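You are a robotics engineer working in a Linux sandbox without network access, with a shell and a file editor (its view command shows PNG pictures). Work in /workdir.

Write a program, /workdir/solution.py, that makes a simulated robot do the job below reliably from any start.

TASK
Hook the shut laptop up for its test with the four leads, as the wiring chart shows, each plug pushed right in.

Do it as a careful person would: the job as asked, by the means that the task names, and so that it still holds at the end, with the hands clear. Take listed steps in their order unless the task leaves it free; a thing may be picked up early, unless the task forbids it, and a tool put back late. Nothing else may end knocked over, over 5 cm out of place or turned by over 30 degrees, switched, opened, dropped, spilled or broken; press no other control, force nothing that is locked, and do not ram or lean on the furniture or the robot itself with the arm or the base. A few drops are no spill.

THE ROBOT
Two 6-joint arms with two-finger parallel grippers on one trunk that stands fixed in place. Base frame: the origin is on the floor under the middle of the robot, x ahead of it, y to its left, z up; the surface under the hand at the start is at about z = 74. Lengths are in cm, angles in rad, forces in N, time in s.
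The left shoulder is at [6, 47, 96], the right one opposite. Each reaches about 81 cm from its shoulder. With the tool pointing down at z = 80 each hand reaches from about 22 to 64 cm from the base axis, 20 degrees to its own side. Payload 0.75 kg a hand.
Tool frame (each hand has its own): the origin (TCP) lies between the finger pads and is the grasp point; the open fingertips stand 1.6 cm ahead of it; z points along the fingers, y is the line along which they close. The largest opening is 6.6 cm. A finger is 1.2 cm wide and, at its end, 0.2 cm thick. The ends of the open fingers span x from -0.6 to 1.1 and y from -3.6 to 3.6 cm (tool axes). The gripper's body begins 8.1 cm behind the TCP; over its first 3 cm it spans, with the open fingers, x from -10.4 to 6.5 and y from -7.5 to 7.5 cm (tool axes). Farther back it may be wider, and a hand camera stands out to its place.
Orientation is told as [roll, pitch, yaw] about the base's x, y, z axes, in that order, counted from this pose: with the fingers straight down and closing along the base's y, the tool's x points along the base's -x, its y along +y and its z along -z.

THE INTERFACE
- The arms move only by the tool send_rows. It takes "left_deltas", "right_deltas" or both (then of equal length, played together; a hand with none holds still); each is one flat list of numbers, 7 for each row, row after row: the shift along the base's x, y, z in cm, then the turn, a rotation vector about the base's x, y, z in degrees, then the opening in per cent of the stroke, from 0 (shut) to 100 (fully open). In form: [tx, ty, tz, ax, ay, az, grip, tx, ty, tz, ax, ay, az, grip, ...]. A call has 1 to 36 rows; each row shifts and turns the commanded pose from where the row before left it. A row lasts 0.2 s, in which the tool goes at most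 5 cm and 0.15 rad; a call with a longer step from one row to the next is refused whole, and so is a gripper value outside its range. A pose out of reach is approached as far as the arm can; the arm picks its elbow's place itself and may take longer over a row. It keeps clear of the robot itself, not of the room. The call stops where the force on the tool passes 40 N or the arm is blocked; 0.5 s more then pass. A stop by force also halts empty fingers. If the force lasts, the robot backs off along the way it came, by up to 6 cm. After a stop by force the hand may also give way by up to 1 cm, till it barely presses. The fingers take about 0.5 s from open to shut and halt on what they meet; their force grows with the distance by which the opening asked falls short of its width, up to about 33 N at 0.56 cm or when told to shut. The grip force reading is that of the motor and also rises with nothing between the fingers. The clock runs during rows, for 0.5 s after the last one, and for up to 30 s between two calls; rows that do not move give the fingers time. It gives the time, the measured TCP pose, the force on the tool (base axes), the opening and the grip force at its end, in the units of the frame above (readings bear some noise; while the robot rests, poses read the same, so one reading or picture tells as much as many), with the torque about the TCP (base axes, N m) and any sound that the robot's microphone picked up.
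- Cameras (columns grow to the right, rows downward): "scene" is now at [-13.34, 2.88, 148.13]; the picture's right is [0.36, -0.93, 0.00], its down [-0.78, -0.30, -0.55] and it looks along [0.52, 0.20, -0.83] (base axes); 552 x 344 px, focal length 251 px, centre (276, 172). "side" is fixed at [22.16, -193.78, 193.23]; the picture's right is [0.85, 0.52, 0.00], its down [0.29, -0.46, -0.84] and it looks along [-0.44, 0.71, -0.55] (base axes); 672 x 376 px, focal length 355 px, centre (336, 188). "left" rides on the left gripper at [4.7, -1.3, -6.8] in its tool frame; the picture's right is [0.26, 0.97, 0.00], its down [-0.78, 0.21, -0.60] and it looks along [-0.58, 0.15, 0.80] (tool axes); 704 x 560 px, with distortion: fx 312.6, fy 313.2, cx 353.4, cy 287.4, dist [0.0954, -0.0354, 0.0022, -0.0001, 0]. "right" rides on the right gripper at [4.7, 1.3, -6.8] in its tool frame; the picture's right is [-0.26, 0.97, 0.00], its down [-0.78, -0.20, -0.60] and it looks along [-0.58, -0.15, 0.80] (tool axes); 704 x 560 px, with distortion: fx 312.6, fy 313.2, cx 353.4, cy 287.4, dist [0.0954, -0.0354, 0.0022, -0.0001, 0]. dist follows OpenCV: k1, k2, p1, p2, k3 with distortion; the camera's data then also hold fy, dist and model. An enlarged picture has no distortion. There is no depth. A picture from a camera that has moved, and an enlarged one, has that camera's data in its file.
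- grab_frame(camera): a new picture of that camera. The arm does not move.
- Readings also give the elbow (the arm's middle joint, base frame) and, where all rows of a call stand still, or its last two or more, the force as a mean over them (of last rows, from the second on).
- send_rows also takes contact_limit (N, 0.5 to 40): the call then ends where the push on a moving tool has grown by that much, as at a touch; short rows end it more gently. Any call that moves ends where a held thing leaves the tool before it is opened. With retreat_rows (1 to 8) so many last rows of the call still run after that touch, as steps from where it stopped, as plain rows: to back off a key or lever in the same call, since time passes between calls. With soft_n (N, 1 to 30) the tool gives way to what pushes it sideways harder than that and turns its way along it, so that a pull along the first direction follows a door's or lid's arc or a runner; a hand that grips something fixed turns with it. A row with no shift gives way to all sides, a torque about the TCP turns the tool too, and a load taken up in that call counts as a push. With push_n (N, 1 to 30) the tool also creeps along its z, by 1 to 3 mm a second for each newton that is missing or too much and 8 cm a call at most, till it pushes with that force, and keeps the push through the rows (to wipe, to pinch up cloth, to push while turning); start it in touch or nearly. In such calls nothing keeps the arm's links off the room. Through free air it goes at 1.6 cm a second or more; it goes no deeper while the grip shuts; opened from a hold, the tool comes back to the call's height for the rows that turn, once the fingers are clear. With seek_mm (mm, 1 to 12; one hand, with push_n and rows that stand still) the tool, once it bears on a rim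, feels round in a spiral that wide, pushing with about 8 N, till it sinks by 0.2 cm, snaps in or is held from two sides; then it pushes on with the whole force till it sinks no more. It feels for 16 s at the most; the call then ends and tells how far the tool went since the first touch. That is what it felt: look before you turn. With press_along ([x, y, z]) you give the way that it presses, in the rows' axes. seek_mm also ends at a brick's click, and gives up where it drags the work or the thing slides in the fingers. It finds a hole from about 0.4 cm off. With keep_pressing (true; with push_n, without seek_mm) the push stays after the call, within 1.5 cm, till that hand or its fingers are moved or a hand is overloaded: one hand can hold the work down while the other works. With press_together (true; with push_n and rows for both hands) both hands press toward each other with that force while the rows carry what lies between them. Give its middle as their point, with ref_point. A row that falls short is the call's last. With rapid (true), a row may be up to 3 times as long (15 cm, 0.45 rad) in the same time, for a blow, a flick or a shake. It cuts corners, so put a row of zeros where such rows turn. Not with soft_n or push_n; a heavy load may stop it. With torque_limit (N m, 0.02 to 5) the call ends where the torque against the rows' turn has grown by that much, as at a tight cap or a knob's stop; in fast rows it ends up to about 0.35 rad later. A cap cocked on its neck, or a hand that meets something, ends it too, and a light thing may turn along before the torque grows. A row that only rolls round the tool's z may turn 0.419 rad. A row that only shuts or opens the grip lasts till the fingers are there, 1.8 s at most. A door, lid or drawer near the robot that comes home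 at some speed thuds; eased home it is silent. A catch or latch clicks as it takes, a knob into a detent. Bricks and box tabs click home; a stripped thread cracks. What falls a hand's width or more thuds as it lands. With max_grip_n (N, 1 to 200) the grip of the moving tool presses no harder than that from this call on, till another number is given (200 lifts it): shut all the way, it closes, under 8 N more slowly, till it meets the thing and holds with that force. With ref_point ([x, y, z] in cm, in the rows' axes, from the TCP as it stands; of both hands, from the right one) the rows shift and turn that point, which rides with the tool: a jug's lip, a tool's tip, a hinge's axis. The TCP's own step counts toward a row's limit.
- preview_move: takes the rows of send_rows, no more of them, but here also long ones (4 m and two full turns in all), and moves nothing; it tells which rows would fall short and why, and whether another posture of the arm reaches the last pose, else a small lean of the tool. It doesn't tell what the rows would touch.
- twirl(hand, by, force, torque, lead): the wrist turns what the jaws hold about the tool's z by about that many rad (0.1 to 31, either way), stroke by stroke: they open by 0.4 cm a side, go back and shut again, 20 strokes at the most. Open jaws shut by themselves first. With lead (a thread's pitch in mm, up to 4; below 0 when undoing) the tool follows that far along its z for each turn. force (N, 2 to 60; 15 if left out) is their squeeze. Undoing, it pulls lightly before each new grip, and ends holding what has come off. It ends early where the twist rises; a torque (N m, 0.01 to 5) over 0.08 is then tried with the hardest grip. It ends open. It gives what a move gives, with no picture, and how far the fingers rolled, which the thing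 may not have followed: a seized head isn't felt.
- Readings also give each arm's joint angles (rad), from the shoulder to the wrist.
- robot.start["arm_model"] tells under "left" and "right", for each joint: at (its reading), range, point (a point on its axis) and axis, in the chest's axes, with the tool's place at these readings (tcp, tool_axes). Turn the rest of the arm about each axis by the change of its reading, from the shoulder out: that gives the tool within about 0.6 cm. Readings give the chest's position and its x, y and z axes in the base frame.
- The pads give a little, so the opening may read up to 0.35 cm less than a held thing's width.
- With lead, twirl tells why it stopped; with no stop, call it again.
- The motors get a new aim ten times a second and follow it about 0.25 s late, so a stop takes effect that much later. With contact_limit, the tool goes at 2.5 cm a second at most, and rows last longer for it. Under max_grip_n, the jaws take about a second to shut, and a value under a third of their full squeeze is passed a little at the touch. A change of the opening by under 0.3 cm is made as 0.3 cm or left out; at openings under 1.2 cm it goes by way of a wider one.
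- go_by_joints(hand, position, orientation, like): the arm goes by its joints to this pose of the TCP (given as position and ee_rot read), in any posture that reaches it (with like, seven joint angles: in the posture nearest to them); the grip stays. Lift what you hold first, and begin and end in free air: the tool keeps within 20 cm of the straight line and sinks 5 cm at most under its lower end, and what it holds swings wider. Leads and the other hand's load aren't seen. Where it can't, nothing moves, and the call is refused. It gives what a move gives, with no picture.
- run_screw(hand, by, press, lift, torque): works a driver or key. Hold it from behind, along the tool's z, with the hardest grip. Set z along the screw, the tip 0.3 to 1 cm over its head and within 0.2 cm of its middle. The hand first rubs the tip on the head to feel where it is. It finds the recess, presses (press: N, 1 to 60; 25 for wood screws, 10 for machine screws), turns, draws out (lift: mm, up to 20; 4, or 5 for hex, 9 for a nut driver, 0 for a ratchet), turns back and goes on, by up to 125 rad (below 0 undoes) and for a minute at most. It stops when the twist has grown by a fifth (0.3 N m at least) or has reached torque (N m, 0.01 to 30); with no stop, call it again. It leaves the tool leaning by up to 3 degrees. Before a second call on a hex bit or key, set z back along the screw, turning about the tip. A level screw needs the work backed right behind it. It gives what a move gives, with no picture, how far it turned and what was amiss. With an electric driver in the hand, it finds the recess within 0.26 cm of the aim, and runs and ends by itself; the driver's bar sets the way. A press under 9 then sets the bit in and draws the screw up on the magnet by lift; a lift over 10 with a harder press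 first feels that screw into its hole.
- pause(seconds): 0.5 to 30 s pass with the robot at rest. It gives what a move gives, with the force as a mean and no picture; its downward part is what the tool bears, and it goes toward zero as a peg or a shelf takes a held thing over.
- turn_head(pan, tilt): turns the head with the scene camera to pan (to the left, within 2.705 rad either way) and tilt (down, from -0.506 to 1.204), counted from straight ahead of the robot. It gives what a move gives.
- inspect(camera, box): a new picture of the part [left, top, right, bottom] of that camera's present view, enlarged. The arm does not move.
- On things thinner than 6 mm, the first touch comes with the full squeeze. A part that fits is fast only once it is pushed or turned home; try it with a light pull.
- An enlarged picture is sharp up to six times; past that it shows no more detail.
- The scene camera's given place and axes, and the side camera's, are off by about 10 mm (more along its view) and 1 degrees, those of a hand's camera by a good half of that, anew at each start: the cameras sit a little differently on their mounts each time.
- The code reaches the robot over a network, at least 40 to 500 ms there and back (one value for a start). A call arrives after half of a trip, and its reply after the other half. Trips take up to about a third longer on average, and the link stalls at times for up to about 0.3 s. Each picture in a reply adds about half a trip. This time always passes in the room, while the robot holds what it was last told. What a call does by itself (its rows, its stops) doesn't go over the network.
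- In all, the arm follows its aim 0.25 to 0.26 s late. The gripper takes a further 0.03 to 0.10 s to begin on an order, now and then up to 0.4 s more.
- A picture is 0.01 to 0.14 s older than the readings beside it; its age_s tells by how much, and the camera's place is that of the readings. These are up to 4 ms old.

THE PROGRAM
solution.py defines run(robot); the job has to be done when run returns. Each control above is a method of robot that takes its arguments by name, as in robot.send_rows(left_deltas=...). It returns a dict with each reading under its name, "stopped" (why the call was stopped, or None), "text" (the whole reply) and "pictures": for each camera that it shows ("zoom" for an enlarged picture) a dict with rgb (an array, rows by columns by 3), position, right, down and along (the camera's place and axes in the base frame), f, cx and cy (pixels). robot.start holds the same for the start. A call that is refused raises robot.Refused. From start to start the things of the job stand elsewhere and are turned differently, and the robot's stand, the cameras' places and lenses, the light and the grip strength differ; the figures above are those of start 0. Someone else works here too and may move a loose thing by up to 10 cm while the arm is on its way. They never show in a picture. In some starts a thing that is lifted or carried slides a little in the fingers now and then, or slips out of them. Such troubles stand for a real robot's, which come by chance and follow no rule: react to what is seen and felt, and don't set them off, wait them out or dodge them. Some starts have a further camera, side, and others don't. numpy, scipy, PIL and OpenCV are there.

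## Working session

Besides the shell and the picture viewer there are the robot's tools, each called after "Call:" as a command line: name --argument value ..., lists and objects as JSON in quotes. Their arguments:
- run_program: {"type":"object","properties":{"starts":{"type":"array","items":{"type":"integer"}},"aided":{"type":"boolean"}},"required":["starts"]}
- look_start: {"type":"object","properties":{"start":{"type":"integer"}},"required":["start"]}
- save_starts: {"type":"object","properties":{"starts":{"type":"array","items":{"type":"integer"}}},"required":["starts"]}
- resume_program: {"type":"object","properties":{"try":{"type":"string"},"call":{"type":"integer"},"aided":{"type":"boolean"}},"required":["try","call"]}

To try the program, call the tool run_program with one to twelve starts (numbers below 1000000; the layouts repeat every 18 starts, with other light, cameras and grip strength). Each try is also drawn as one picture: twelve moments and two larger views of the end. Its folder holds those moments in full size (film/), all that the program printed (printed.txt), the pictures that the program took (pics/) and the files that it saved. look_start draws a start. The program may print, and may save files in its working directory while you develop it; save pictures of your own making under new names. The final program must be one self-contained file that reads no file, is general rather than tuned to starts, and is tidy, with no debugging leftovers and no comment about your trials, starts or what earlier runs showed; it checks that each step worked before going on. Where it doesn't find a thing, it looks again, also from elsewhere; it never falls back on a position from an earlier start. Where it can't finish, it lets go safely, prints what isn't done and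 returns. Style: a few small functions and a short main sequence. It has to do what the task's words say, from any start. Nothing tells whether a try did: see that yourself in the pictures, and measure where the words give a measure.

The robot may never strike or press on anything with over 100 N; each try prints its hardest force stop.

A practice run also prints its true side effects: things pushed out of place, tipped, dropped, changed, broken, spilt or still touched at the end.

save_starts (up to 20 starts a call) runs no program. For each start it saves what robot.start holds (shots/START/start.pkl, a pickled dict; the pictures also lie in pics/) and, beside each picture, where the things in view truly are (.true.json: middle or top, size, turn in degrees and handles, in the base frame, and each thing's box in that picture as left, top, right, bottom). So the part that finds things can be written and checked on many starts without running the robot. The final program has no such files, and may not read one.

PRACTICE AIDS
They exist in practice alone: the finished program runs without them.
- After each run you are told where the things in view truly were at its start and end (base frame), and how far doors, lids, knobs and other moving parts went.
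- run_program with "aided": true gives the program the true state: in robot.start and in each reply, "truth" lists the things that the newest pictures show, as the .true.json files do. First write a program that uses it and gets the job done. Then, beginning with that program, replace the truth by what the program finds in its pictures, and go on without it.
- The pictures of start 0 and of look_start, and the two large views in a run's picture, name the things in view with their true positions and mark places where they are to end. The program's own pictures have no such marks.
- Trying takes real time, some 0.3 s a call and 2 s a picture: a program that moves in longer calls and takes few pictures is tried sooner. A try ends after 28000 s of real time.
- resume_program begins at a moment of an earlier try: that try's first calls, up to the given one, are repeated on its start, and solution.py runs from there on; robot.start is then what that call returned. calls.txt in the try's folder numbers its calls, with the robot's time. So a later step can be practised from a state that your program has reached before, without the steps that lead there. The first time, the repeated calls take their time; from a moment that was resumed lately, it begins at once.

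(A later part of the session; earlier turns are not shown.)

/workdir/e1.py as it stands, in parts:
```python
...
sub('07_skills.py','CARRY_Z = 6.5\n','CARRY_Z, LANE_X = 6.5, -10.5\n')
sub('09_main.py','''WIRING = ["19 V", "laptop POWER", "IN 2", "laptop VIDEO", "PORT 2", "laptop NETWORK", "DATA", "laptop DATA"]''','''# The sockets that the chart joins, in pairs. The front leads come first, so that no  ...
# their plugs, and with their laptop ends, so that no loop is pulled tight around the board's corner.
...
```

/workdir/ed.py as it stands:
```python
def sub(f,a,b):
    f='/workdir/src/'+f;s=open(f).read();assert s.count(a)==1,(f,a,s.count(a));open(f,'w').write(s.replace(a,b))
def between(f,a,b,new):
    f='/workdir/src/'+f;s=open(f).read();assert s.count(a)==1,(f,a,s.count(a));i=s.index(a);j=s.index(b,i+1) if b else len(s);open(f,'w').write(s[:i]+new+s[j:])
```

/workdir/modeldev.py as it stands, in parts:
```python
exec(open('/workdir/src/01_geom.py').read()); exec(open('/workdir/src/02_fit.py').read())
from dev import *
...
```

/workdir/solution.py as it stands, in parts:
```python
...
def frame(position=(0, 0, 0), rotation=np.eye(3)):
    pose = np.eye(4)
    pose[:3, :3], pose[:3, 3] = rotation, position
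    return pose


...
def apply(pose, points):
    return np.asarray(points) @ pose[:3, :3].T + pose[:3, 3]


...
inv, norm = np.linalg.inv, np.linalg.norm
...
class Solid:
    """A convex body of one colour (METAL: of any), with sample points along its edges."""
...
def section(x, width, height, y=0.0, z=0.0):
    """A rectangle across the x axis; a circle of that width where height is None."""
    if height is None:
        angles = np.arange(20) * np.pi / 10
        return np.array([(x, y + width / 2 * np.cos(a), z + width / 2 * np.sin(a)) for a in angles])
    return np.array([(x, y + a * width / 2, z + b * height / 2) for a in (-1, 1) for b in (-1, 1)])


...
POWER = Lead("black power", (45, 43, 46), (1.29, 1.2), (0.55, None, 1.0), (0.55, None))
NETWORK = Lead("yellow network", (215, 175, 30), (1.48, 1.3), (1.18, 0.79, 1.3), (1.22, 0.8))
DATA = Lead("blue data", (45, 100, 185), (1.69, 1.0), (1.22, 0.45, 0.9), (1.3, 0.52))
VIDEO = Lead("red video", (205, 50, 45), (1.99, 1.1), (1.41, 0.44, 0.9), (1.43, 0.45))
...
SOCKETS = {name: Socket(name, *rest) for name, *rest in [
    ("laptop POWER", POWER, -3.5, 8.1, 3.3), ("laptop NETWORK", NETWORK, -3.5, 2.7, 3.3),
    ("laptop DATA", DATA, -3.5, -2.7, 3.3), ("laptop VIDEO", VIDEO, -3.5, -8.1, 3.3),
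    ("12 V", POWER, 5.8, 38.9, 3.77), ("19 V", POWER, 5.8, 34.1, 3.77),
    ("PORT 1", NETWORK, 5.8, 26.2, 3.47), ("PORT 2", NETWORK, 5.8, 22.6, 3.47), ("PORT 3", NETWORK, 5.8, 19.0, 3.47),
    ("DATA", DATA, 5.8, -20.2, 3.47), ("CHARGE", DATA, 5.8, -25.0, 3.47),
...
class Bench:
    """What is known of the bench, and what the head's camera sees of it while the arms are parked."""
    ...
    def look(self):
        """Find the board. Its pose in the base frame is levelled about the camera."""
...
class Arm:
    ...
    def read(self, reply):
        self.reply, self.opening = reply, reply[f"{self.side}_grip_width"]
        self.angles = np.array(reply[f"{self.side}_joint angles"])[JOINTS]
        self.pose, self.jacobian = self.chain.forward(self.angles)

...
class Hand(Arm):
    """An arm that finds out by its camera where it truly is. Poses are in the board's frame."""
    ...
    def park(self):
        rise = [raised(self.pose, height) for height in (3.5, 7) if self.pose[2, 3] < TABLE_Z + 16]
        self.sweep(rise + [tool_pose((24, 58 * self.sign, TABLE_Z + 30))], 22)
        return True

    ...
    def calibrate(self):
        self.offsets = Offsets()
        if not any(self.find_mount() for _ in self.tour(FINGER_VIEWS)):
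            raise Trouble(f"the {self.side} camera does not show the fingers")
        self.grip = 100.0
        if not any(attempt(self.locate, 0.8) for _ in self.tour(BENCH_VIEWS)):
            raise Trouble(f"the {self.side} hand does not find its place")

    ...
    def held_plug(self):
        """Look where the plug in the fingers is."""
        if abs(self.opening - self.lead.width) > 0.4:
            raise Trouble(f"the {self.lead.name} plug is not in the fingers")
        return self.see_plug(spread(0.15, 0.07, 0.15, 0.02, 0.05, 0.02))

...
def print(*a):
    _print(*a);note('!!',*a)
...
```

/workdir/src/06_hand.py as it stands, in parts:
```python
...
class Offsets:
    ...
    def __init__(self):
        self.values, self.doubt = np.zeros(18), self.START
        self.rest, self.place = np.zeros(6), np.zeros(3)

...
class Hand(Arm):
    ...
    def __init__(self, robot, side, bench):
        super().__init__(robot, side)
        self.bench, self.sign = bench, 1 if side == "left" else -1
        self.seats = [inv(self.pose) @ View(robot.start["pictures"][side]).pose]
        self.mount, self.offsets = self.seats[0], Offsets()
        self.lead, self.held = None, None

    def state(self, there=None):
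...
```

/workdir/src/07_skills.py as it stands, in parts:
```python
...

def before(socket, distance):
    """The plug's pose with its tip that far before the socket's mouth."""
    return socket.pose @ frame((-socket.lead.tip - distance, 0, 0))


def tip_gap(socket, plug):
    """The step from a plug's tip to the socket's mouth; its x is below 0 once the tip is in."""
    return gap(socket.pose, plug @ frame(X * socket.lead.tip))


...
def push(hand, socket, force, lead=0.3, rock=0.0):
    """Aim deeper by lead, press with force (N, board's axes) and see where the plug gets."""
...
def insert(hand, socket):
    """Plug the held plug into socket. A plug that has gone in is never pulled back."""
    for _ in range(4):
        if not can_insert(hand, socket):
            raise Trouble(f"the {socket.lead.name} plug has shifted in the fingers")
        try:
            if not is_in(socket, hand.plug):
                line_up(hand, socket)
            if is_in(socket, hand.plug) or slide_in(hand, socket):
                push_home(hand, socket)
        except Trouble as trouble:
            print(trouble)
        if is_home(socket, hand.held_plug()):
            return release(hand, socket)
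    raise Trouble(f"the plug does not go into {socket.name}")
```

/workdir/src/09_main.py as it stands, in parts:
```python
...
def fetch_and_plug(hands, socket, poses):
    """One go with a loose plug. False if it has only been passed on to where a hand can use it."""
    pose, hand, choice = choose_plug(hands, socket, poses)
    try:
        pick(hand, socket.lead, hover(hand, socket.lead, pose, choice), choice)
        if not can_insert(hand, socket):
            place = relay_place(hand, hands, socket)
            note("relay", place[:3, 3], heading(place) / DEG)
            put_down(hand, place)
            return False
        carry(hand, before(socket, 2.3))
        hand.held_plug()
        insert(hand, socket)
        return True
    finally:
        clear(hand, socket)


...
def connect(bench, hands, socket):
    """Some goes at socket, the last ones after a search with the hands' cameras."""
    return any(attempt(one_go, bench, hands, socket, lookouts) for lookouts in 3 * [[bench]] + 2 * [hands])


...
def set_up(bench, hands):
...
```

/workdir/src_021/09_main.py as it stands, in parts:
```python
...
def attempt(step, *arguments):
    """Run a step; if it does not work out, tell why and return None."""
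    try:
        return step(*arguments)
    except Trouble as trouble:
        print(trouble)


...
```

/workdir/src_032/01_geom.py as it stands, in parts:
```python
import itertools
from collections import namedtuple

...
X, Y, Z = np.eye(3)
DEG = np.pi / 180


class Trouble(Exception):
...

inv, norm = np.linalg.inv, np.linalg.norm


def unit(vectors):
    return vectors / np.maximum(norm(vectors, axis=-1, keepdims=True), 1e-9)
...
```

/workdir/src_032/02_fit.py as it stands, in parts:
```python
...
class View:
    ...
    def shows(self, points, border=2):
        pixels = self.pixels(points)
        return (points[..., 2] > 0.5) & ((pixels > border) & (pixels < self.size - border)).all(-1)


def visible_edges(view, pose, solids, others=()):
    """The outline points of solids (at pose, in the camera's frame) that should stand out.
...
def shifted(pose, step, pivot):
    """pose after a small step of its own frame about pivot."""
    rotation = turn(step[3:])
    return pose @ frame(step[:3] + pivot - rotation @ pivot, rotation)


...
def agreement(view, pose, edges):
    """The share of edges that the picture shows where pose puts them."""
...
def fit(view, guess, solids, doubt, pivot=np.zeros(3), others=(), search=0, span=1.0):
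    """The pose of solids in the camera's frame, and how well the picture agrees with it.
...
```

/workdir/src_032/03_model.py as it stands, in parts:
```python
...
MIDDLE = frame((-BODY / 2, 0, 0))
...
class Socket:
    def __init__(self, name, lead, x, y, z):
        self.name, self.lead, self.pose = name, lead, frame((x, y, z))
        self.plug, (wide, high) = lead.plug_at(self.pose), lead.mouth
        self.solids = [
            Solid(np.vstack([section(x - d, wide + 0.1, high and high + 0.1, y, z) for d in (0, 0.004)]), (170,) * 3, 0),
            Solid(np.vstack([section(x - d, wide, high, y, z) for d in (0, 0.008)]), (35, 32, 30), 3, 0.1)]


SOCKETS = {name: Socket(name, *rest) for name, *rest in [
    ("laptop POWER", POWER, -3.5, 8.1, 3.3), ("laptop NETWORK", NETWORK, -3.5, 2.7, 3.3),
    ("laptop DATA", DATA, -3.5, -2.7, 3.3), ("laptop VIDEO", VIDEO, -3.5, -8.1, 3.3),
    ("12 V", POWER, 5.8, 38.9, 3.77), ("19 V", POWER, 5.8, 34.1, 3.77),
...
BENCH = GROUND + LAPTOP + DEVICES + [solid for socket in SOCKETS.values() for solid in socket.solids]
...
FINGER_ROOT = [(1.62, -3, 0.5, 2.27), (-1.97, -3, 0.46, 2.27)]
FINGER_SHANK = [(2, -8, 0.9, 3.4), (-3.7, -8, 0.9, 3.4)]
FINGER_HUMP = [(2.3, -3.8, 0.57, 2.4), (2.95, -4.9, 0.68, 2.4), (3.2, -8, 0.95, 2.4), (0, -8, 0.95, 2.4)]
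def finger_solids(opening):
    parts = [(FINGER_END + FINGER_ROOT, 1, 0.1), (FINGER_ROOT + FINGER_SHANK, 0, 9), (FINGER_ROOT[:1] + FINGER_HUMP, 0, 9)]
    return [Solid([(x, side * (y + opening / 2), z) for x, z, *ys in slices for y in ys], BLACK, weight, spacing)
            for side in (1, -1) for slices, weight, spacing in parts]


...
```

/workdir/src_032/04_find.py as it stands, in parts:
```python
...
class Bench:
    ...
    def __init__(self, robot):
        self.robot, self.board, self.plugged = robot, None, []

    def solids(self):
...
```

View /workdir/v/a.png

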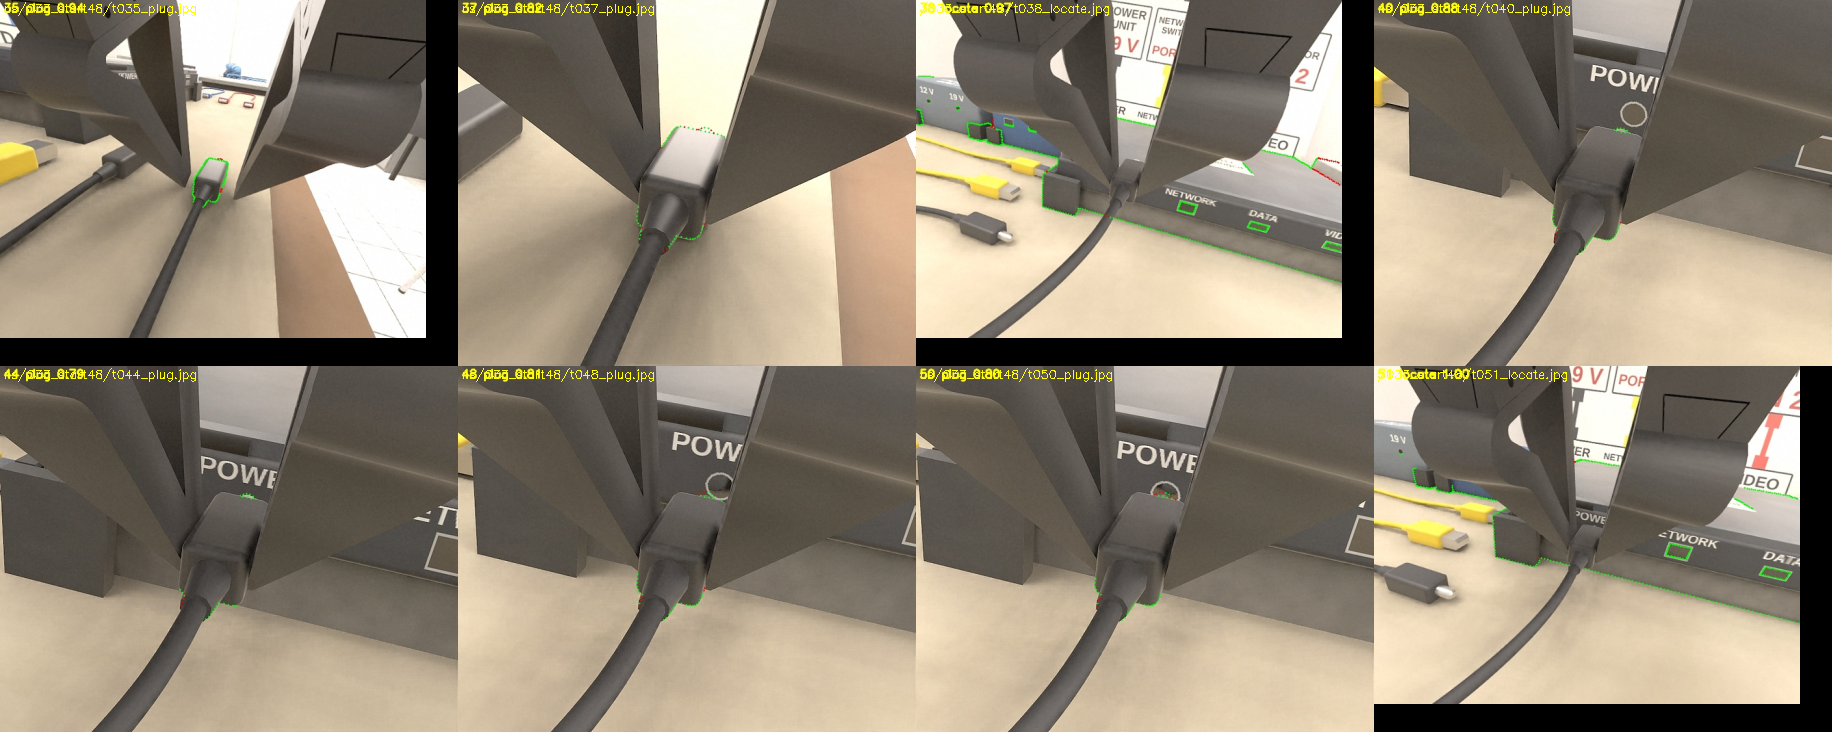

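```bash
cd /workdir; python3 - <<'E'
from ed import *
import re
f='/workdir/src/07_skills.py';s=open(f).read();s=s.replace('def before(socket','def short_of(socket').replace('before(socket,','short_of(socket,');open(f,'w').write(s)
sub('09_main.py','before(socket, 2.3)','short_of(socket, 2.3)')
sub('01_geom.py','import itertools\n','''"""Hooks the shut laptop up with its four leads.

The head's camera finds the board and the loose plugs by fitting their shapes to its pictures. Each plug is
gripped, brought before its socket and pushed home under the eye of the hand's camera, which also tells the
soft arm where it truly is. A plug that one hand can fetch but not plug in is laid down for the other.
"""
import itertools
''')
sub('01_geom.py','    except Trouble as trouble:\n        print(trouble)','    except (Trouble, np.linalg.LinAlgError) as trouble:\n        print(trouble)')
sub('01_geom.py','''inv, norm = np.linalg.inv, np.linalg.norm


''','')
sub('01_geom.py','DEG = np.pi / 180\n','DEG = np.pi / 180\ninv, norm = np.linalg.inv, np.linalg.norm\n')
sub('04_find.py','''        self.robot, self.board, self.plugged = robot, None, []
''','''        self.robot, self.plugged = robot, []
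        self.board = self.view = self.seen = self.clutter = None
''')
sub('06_hand.py','''        self.lead, self.held = None, None
''','''        self.lens = self.lead = self.held = None
''')
sub('06_hand.py','self.rest, self.place = np.zeros(6), np.zeros(3)','self.rest, self.place, self.effect = np.zeros(6), np.zeros(3), None')
E
cat > final.py <<'E'
import glob,re,ast,builtins
s=''.join(open(f).read() for f in sorted(glob.glob('/workdir/src/*.py')))
s=''.join(l for l in s.splitlines(True) if not re.match(r'\s*(trace|note|note_step)\(',l))
open('/workdir/solution.py','w').write(s)
t=ast.parse(s)
names=[n for n in ast.walk(t) if isinstance(n,ast.Name)]
used={n.id for n in names if isinstance(n.ctx,ast.Load)}|{n.attr for n in ast.walk(t) if isinstance(n,ast.Attribute) and isinstance(n.ctx,ast.Load)}
defined={n.name for n in ast.walk(t) if isinstance(n,(ast.FunctionDef,ast.ClassDef))}|{n.id for n in names if isinstance(n.ctx,ast.Store)}|{n.attr for n in ast.walk(t) if isinstance(n,ast.Attribute) and isinstance(n.ctx,ast.Store)}
print('unused',sorted(defined-used))
args={a.arg for n in ast.walk(t) if isinstance(n,ast.arguments) for a in n.args+([n.vararg] if n.vararg else [])}
print('unknown',sorted({n.id for n in names if isinstance(n.ctx,ast.Load)}-defined-args-set(dir(builtins))))
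for f in ast.walk(t):
    if isinstance(f,ast.FunctionDef):
        ns=[n for n in ast.walk(f) if isinstance(n,ast.Name)]
        u=({n.id for n in ns if isinstance(n.ctx,ast.Store)}|{a.arg for a in f.args.args})-{n.id for n in ns if isinstance(n.ctx,ast.Load)}-{'_'}
        if u: print(f.name,'unused local',u)
print(len(s.splitlines()),'lines; longest',max(map(len,s.splitlines())),'over 120:',sum(len(l)>120 for l in s.splitlines()))
E
python3 final.py; awk 'length>120{print FILENAME":"FNR": "$0}' src/*.py | grep -vE ': +(note|trace)\('
```

```text
unused ['_', 'run']
unknown ['ConvexHull', 'Rotation', 'cv2', 'itertools', 'namedtuple', 'np', 'refusal', 'trouble']
1233 lines; longest 133 over 120: 9
src/02_fit.py:149:     step = max(steps, key=lambda step: agreement(view, shifted(guess, step, pivot), edges) - 0.002 * step @ inv(doubt) @ step)
src/03_model.py:24:         tip = [section(0, wide, high), section(self.tip - 0.17, wide, high), section(self.tip, wide - 0.26, high and high - 0.26)]
src/03_model.py:42:             Solid(np.vstack([section(x - d, wide + 0.1, high and high + 0.1, y, z) for d in (0, 0.004)]), (170,) * 3, 0),
src/03_model.py:89:     parts = [(FINGER_END + FINGER_ROOT, 1, 0.1), (FINGER_ROOT + FINGER_SHANK, 0, 9), (FINGER_ROOT[:1] + FINGER_HUMP, 0, 9)]
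src/03_model.py:96:     slices = np.vstack([*np.linspace(FINGER_END, FINGER_ROOT, 6), *np.linspace(FINGER_ROOT, FINGER_SHANK, 4), FINGER_HUMP])
src/04_find.py:130:         tries = [fit(view, board @ socket.pose @ frame((-out, 0, 0)), lead.solids, doubt, others=[(board, BENCH)], span=0.4)
src/06_hand.py:150:         others = [(camera, finger_solids(self.opening))] + ([(camera @ self.held, self.lead.solids)] if self.lead else [])
src/06_hand.py:178:         if view.shows(apply(board @ guess, MIDDLE[:3, 3])) and len(visible_edges(view, board @ guess, lead.solids, others)) < 25:
src/09_main.py:95:     bench.plugged = [socket for socket, pose in zip(bench.plugged, poses) if pose is not None and standing_out(socket, pose) < slack]
```

```bash
cd /workdir; python3 - <<'E'
from ed import *
sub('02_fit.py','''    step = max(steps, key=lambda step: agreement(view, shifted(guess, step, pivot), edges) - 0.002 * step @ inv(doubt) @ step)
''','''    merits = [agreement(view, shifted(guess, step, pivot), edges) - 0.002 * step @ inv(doubt) @ step for step in steps]
    step = steps[np.argmax(merits)]
''')
sub('03_model.py','''section(self.tip - 0.17, wide, high), section(self.tip, wide''','''section(self.tip - 0.17, wide, high),
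               section(self.tip, wide''')
between('03_model.py','        self.solids = [\n            Solid(np.vstack([section(x - d, wide + 0.1','\n\nSOCKETS =','''        rim = np.vstack([section(x - d, wide + 0.1, high and high + 0.1, y, z) for d in (0, 0.004)])
        hole = np.vstack([section(x - d, wide, high, y, z) for d in (0, 0.008)])
        self.solids = [Solid(rim, (170, 170, 170), 0), Solid(hole, (35, 32, 30), 3, 0.1)]
''')
sub('03_model.py','(FINGER_ROOT + FINGER_SHANK, 0, 9), (FINGER_ROOT[:1]','(FINGER_ROOT + FINGER_SHANK, 0, 9),\n             (FINGER_ROOT[:1]')
sub('03_model.py','*np.linspace(FINGER_ROOT, FINGER_SHANK, 4), FINGER_HUMP])','*np.linspace(FINGER_ROOT, FINGER_SHANK, 4),\n                        FINGER_HUMP])')
sub('04_find.py','''        tries = [fit(view, board @ socket.pose @ frame((-out, 0, 0)), lead.solids, doubt, others=[(board, BENCH)], span=0.4)
                 for out in (0, 0.4, 0.8)]
''','''        guesses = [board @ socket.pose @ frame((-out, 0, 0)) for out in (0, 0.4, 0.8)]
        tries = [fit(view, guess, lead.solids, doubt, others=[(board, BENCH)], span=0.4) for guess in guesses]
''')
sub('06_hand.py','''        others = [(camera, finger_solids(self.opening))] + ([(camera @ self.held, self.lead.solids)] if self.lead else [])
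''','''        others = [(camera, finger_solids(self.opening))]
        if self.lead:
            others.append((camera @ self.held, self.lead.solids))
''')
sub('06_hand.py','''        if view.shows(apply(board @ guess, MIDDLE[:3, 3])) and len(visible_edges(view, board @ guess, lead.solids, others)) < 25:
''','''        faint = len(visible_edges(view, board @ guess, lead.solids, others)) < 25
        if faint and view.shows(apply(board @ guess, MIDDLE[:3, 3])):
''')
sub('09_main.py','''zip(bench.plugged, poses) if pose''','''zip(bench.plugged, poses)
                     if pose''')
E
python3 final.py; grep -nE "note|trace|g6|debug|start [0-9]|TODO" solution.py; sed -n '/^# -* choosing a hand/,$p' solution.py
```

```text
unused ['_', 'run']
unknown ['ConvexHull', 'Rotation', 'cv2', 'itertools', 'namedtuple', 'np', 'refusal', 'trouble']
1241 lines; longest 119 over 120: 0
868:        seen = fit(view, camera @ inv(tool), solids, doubt, tool[:3, 3], others, 5 * (doubt.trace() > 0.1))
# ---------------------------------------------------------------- choosing a hand and a grasp

ROOM = 1.3
LEANS = (4, 12, 18, 24, 30)
CARRY_Z, LANE_X = 6.5, -10.5
HOME = 0.15


def grasp(lead, lean):
    """The tool's pose in the plug's frame: fingers on its sides, the camera over its cable."""
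    pose = tool_pose((0, 0, 0), lean * DEG)
    pose[:3, 3] = np.array([-2.05, 0, 0.17 - lead.height / 2]) - pose[:3, :3] @ (0.68, 0, 1.7)
    return pose


def ease_of(way, lead, *poses):
    """How well a way (a hand and a lean) suits a plug at all of poses; above 0 if it does."""
    hand, lean = way
    return min(hand.ease(pose @ grasp(lead, lean), lead.width + ROOM) for pose in poses) * (1 - abs(lean - 19) / 45)


def best_way(ways, lead, *poses):
    eases = [ease_of(way, lead, *poses) for way in ways]
    return ways[np.argmax(eases)] if max(eases, default=0) > 0 else None


def ways_into(socket, hands):
    """The ways that serve for socket, without those that barely do where others do well."""
    eases = {way: ease_of(way, socket.lead, socket.pose) for way in itertools.product(hands, LEANS[1:])}
    least = np.clip(max(eases.values()) / 2, 0, 0.03)
    return [way for way, ease in eases.items() if ease > least]


def relay_place(hand, hands, socket):
    """A free place on the board to which hand can bring its plug, and from which it can be plugged in.

    The cable may turn the plug back by some way."""
    lead, ways, slant = socket.lead, ways_into(socket, hands), np.clip(heading(hand.plug) / 2, -45 * DEG, 45 * DEG)

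    def merit(place, own):
        straight, sprung = (max((ease_of(way, lead, level(place[:3, 3], angle)) for way in ways), default=-1)
                            for angle in (0, np.clip(2 * slant, -52 * DEG, 52 * DEG)))
        ease = min(own, straight, sprung + 0.05, 0.2)
        return (ease > 0) + ease - 0.04 * hand.bench.clutter_at(place) - 0.002 * norm(gap(place, socket.pose)[:2])

    places = [level((x, y, lead.height / 2), slant) for x in (-9, -12) for y in range(-18, 19, 2)]
    options = [(place, own) for place in places if (own := hand.ease(place @ inv(hand.held), lead.width + ROOM)) > 0]
    if not options:
        raise Trouble(f"the {hand.side} hand has nowhere to lay the {lead.name} plug")
    return max(options, key=lambda option: merit(*option))[0]


# ---------------------------------------------------------------- handling a plug

def hover(hand, lead, pose, choice):
    """Go over the plug that lies near pose, and see where it is."""
    hand.grip = 100 * (lead.width + ROOM) / STROKE
    hand.travel(raised(pose @ choice, 11), raised(pose @ choice, 6))
    pose = hand.spot(lead, pose, spread(0.4, 0.4, 0.15, 0.03, 0.05, 0.1), hand.locate(), search=4)
    return come_closer(hand, lead, pose, raised(pose @ choice, 3))


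def come_closer(hand, lead, pose, goal):
    hand.go(goal, 0.15)
    return hand.spot(lead, pose, spread(0.2, 0.2, 0.12, 0.03, 0.03, 0.04), hand.locate())


def pick(hand, lead, pose, choice):
    """Grip the plug over which the hand hovers."""
    for height, within in ((1.4, 0.25), (0, 0.15)):
        for _ in range(3):
            if norm(gap(raised(pose @ choice, height), hand.tool)[:3]) > within:
                pose = come_closer(hand, lead, pose, raised(pose @ choice, height))
    hand.lead, hand.held = lead, inv(hand.tool) @ pose
    hand.held[1, 3] = 0
    hand.set_opening(0)
    hand.held_plug()


def carry(hand, goal):
    """Bring the plug over goal; along the laptop, on a lane that keeps off the plugs in it."""
    ends, hold = (hand.plug, goal), inv(hand.held)
    start, goal = (level((*pose[:2, 3], CARRY_Z), heading(pose)) for pose in ends)
    lane = [level((min(pose[0, 3], LANE_X), pose[1, 3], CARRY_Z), heading(pose)) for pose in ends]
    if min(abs(pose[1, 3]) for pose in ends) > 16.5:
        lane = []
    lane = [pose for pose in lane if hand.ease(pose @ hold, 0) > 0]
    hand.travel(*(pose @ hold for pose in [start, *lane, goal]))


def let_go(hand):
    hand.set_opening(hand.lead.width + 1.0)
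    hand.lead = None


def put_down(hand, place):
    carry(hand, place)
    for height in (1.5, 0.1):
        hand.go(raised(place, height) @ inv(hand.held), 0.2, speed=5)
    let_go(hand)


# ---------------------------------------------------------------- plugging in

def short_of(socket, distance):
    """The plug's pose with its tip that far before the socket's mouth."""
    return socket.pose @ frame((-socket.lead.tip - distance, 0, 0))


def tip_gap(socket, plug):
    """The step from a plug's tip to the socket's mouth; its x is below 0 once the tip is in."""
    return gap(socket.pose, plug @ frame(X * socket.lead.tip))


def is_in(socket, plug):
    miss = tip_gap(socket, plug)
    return miss[0] < -0.2 and norm(miss[1:3]) < 0.6


def standing_out(socket, plug):
    """How far a plug stands out of socket. What a picture gets wrong along its line of sight shows
    as a wrong height too, and is taken off by that."""
    return gap(socket.pose, plug)[:3] @ (1, 0, 0.8)


def is_home(socket, plug):
    return is_in(socket, plug) and standing_out(socket, plug) < HOME


def can_insert(hand, socket):
    return hand.ease(socket.pose @ inv(hand.held), socket.lead.width) > -0.03


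def line_up(hand, socket):
    """Bring the tip to just before the socket's mouth."""
    for distance in (1.8, 0.9) + (0.4,) * 7:
        hand.go(short_of(socket, distance) @ inv(hand.held), 0.1 if distance < 1 else 0.4, speed=5)
        miss = tip_gap(socket, hand.held_plug())
        if distance < 0.5 and norm(miss[1:3]) < 0.09 and norm(miss[3:]) < 1.5 * DEG:
            return


def push(hand, socket, force, lead=0.3, rock=0.0):
    """Aim deeper by lead, press with force (N, board's axes) and see where the plug gets."""
    tip = socket.lead.tip
    depth = min(max(-tip_gap(socket, hand.plug)[0], -0.05) + lead, tip)
    goal = hand.told(short_of(socket, -depth) @ inv(hand.held))
    hand.press(goal, hand.bench.board[:3, :3] @ force, apply(hand.held, X * tip), rock)
    miss = tip_gap(socket, hand.held_plug())
    return miss


def slide_in(hand, socket):
    """Press lightly, and slide the tip off the rim till it is in the mouth."""
    force, lead = np.zeros(3), 0.3
    for _ in range(7):
        miss = push(hand, socket, force, lead)
        caught = norm(miss[1:3]) > 0.07
        if miss[0] < (-0.28 if caught else -0.15):
            return True
        if caught:
            force, lead = np.r_[2, force[1:] + 2 * unit(miss[1:3])], 0.15
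        else:
            force, lead = X * min(force[0] + 4, 12), 0.3
    return False


def push_home(hand, socket):
    """Push harder step by step, till the plug's body meets the socket with a snap or under a firm push.

    A share of the push goes down, the more where it starts to lift the device. A tight plug is rocked a little."""
    down, snapped = 1.0, False
    for force in (8, 14, 20, 25, 26, 29, 32, 36):
        tight = force > 25 and not is_home(socket, hand.plug)
        miss = push(hand, socket, force * X - down * Z, rock=1.5 * DEG * tight)
        down += 3 * (miss[2] < -0.12)
        snapped |= "snap" in str(hand.reply.get("heard"))
        if is_home(socket, hand.plug) and (snapped or force >= 29) or miss[0] > -0.15:
            break
    hand.press(hand.pose, 3 * hand.bench.board[:3, 0])


def release(hand, socket):
    """Let go of the plug in socket, and see that it stays home."""
    pose = hand.plug
    hand.set_opening(socket.lead.width + 1.0)
    hand.held = inv(hand.tool) @ pose
    try:
        pose = hand.see_plug(spread(0.2, 0.15, 0.22, 0.02, 0.03, 0.02))
    finally:
        hand.lead = None
    if not is_home(socket, pose):
        raise Trouble(f"the plug is not home in {socket.name}")


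def insert(hand, socket):
    """Plug the held plug into socket. A plug that has gone in is never pulled back."""
    for _ in range(4):
        if not can_insert(hand, socket):
            raise Trouble(f"the {socket.lead.name} plug has shifted in the fingers")
        try:
            if not is_in(socket, hand.plug):
                line_up(hand, socket)
            if is_in(socket, hand.plug) or slide_in(hand, socket):
                push_home(hand, socket)
        except Trouble as trouble:
            print(trouble)
        if is_home(socket, hand.held_plug()):
            return release(hand, socket)
    raise Trouble(f"the plug does not go into {socket.name}")


# ---------------------------------------------------------------- the job

# The sockets that the chart joins, in pairs. The front leads come first, so that no cable gets to lie on
# their plugs, and with their laptop ends, so that no loop is pulled tight around the board's corner.
WIRING = ["laptop POWER", "19 V", "laptop VIDEO", "IN 2", "PORT 2", "laptop NETWORK", "DATA", "laptop DATA"]


def lay_aside(hand, socket):
    """Lay the held plug on the board before socket."""
    if norm(tip_gap(socket, hand.plug)[:3]) < 1.5:
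        hand.go(frame(-1.5 * X) @ hand.tool, 0.4, speed=3)
    x, y = hand.plug[:2, 3]
    put_down(hand, level((min(x, -9 if abs(y) < 18 else 0), y, hand.lead.height / 2), heading(hand.plug)))


def clear(hand, socket):
    """Empty the hand and park it."""
    if hand.lead and hand.opening > 0.6 and not is_in(socket, hand.plug):
        attempt(lay_aside, hand, socket)
    if hand.lead:
        attempt(let_go, hand)
    any(attempt(hand.park) for _ in range(3))


def seat(hands, socket, pose):
    """Grip the plug that sticks in socket, and push it home."""
    way = best_way(ways_into(socket, hands), socket.lead, socket.pose)
    if not way:
        raise Trouble(f"no hand reaches {socket.name}")
    hand, choice = way[0], grasp(socket.lead, way[1])
    try:
        pose = hover(hand, socket.lead, pose, choice)
        pick(hand, socket.lead, pose, choice)
        insert(hand, socket)
        return True
    finally:
        clear(hand, socket)


def choose_plug(hands, socket, poses):
    """One of the loose plugs at poses with a hand and a grasp. Best is a grasp that also serves to plug in,
    next best a hand that can do so after a new grip."""
    lead, direct, every = socket.lead, ways_into(socket, hands), list(itertools.product(hands, LEANS))
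    regrip = [way for way in every if way[0] in dict(direct)]
    for pose in sorted(poses, key=lambda pose: -pose[0, 3] * socket.pose[0, 3]):
        way = best_way(direct, lead, pose, socket.pose) or best_way(regrip, lead, pose) or best_way(every, lead, pose)
        if way:
            return pose, way[0], grasp(lead, way[1])
    raise Trouble(f"no loose {lead.name} plug is to be seen in reach")


def fetch_and_plug(hands, socket, poses):
    """One go with a loose plug. False if it has only been passed on to where a hand can use it."""
    pose, hand, choice = choose_plug(hands, socket, poses)
    try:
        pick(hand, socket.lead, hover(hand, socket.lead, pose, choice), choice)
        if not can_insert(hand, socket):
            place = relay_place(hand, hands, socket)
            put_down(hand, place)
            return False
        carry(hand, short_of(socket, 2.3))
        hand.held_plug()
        insert(hand, socket)
        return True
    finally:
        clear(hand, socket)


def one_go(bench, hands, socket, lookouts):
    """True once a plug has been seen home in socket. lookouts search for a loose one."""
    bench.look()
    pose = bench.plug_in(socket)
    if pose is not None:
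        return seat(hands, socket, pose)
    sights = [sight for lookout in lookouts for sight in lookout.survey()]
    return fetch_and_plug(hands, socket, bench.loose_plugs(socket.lead, sights))


def connect(bench, hands, socket):
    """Some goes at socket, the last ones after a search with the hands' cameras."""
    return any(attempt(one_go, bench, hands, socket, lookouts) for lookouts in 3 * [[bench]] + 2 * [hands])


def check(bench, slack):
    """Keep as plugged only those sockets in which the head's camera sees a plug, out by less than slack."""
    bench.look()
    poses = [bench.plug_in(socket) for socket in bench.plugged]
    bench.plugged = [socket for socket, pose in zip(bench.plugged, poses)
                     if pose is not None and standing_out(socket, pose) < slack]


def set_up(bench, hands):
    for hand in hands:
        hand.park()
    bench.look()
    for hand in hands:
        hand.calibrate()
        hand.park()
    return True


def run(robot):
    bench = Bench(robot)
    hands = [Hand(robot, side, bench) for side in ("left", "right")]
    todo = sockets = [SOCKETS[name] for name in WIRING]
    ready = any(attempt(set_up, bench, hands) for _ in range(3))
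    for slack in (0.2, 0.35, 0.35) if ready else ():
        for socket in todo:
            if connect(bench, hands, socket):
                bench.plugged.append(socket)
        attempt(check, bench, slack)
        todo = [socket for socket in sockets if socket not in bench.plugged]
        if not todo:
            return print("All eight plugs are home.")
    print("Not done:", ", ".join(socket.name for socket in todo))
```

```bash
cd /workdir; python3 - <<'E'
from ed import *
sub('07_skills.py','''def push(hand, socket, force, lead=0.3, rock=0.0):
    """Aim deeper by lead,''','''def push(hand, socket, force, advance=0.3, rock=0.0):
    """Aim deeper by advance,''')
sub('07_skills.py','-0.05) + lead, tip)','-0.05) + advance, tip)')
sub('07_skills.py','force, lead = np.zeros(3), 0.3','force, advance = np.zeros(3), 0.3')
sub('07_skills.py','push(hand, socket, force, lead)','push(hand, socket, force, advance)')
sub('07_skills.py','force, lead = np.r_','force, advance = np.r_')
sub('07_skills.py','force, lead = X *','force, advance = X *')
between('09_main.py','# The sockets that the chart joins','\n\ndef lay_aside','''# The wiring chart: the two sockets of each lead. The front leads come first, so that no cable gets to lie on
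# their plugs, and with their laptop ends, so that no loop is pulled tight around the board's corner.
WIRING = [("laptop POWER", "19 V"), ("laptop VIDEO", "IN 2"), ("PORT 2", "laptop NETWORK"), ("DATA", "laptop DATA")]
''')
between('09_main.py','def set_up(bench',None,'''def set_up(bench, hands):
    """Find the board, and let each hand find out where it truly is."""
    for hand in hands:
        hand.park()
    bench.look()
    for hand in hands:
        hand.calibrate()
        hand.park()
    return True


def hook_up(bench, hands, sockets):
    """Plug in, look everything over, and go back to what is amiss."""
    for slack in (0.2, 0.35, 0.35):
        for socket in sockets:
            if socket not in bench.plugged and connect(bench, hands, socket):
                bench.plugged.append(socket)
        attempt(check, bench, slack)
        if len(bench.plugged) == len(sockets):
            return


def run(robot):
    bench = Bench(robot)
    hands = [Hand(robot, side, bench) for side in ("left", "right")]
    sockets = [SOCKETS[name] for pair in WIRING for name in pair]
    if any(attempt(set_up, bench, hands) for _ in range(3)):
        hook_up(bench, hands, sockets)
    missing = [socket.name for socket in sockets if socket not in bench.plugged]
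    print("Not done: " + ", ".join(missing) if missing else "All eight plugs are home.")
''')
s=open('final.py').read().replace("open('/workdir/solution.py','w')","s=s.replace('    miss = tip_gap(socket, hand.held_plug())\\n    return miss\\n','    return tip_gap(socket, hand.held_plug())\\n')\nopen('/workdir/solution.py','w')")
open('final.py','w').write(s)
E
python3 final.py; grep -n -A8 "^def push(" solution.py; head -14 solution.py; cp solution.py final_A.py; md5sum solution.py; python3 -c "print([(s,s%18) for s in (120,121,122,123,124,125,208,314,417,522,637,751)])"
```

```text
unused ['_', 'run']
unknown ['ConvexHull', 'Rotation', 'cv2', 'itertools', 'namedtuple', 'np', 'refusal', 'trouble']
1246 lines; longest 119 over 120: 0
1057:def push(hand, socket, force, advance=0.3, rock=0.0):
1058-    """Aim deeper by advance, press with force (N, board's axes) and see where the plug gets."""
1059-    tip = socket.lead.tip
1060-    depth = min(max(-tip_gap(socket, hand.plug)[0], -0.05) + advance, tip)
1061-    goal = hand.told(short_of(socket, -depth) @ inv(hand.held))
1062-    hand.press(goal, hand.bench.board[:3, :3] @ force, apply(hand.held, X * tip), rock)
1063-    return tip_gap(socket, hand.held_plug())
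1064-
1065-
"""Hooks the shut laptop up with its four leads.

The head's camera finds the board and the loose plugs by fitting their shapes to its pictures. Each plug is
gripped, brought before its socket and pushed home under the eye of the hand's camera, which also tells the
soft arm where it truly is. A plug that one hand can fetch but not plug in is laid down for the other.
"""
import itertools
from collections import namedtuple

import cv2
import numpy as np
from scipy.spatial import ConvexHull
from scipy.spatial.transform import Rotation

8419500187522798727368966b85f441  solution.py
[(120, 12), (121, 13), (122, 14), (123, 15), (124, 16), (125, 17), (208, 10), (314, 8), (417, 3), (522, 0), (637, 7), (751, 13)]
```

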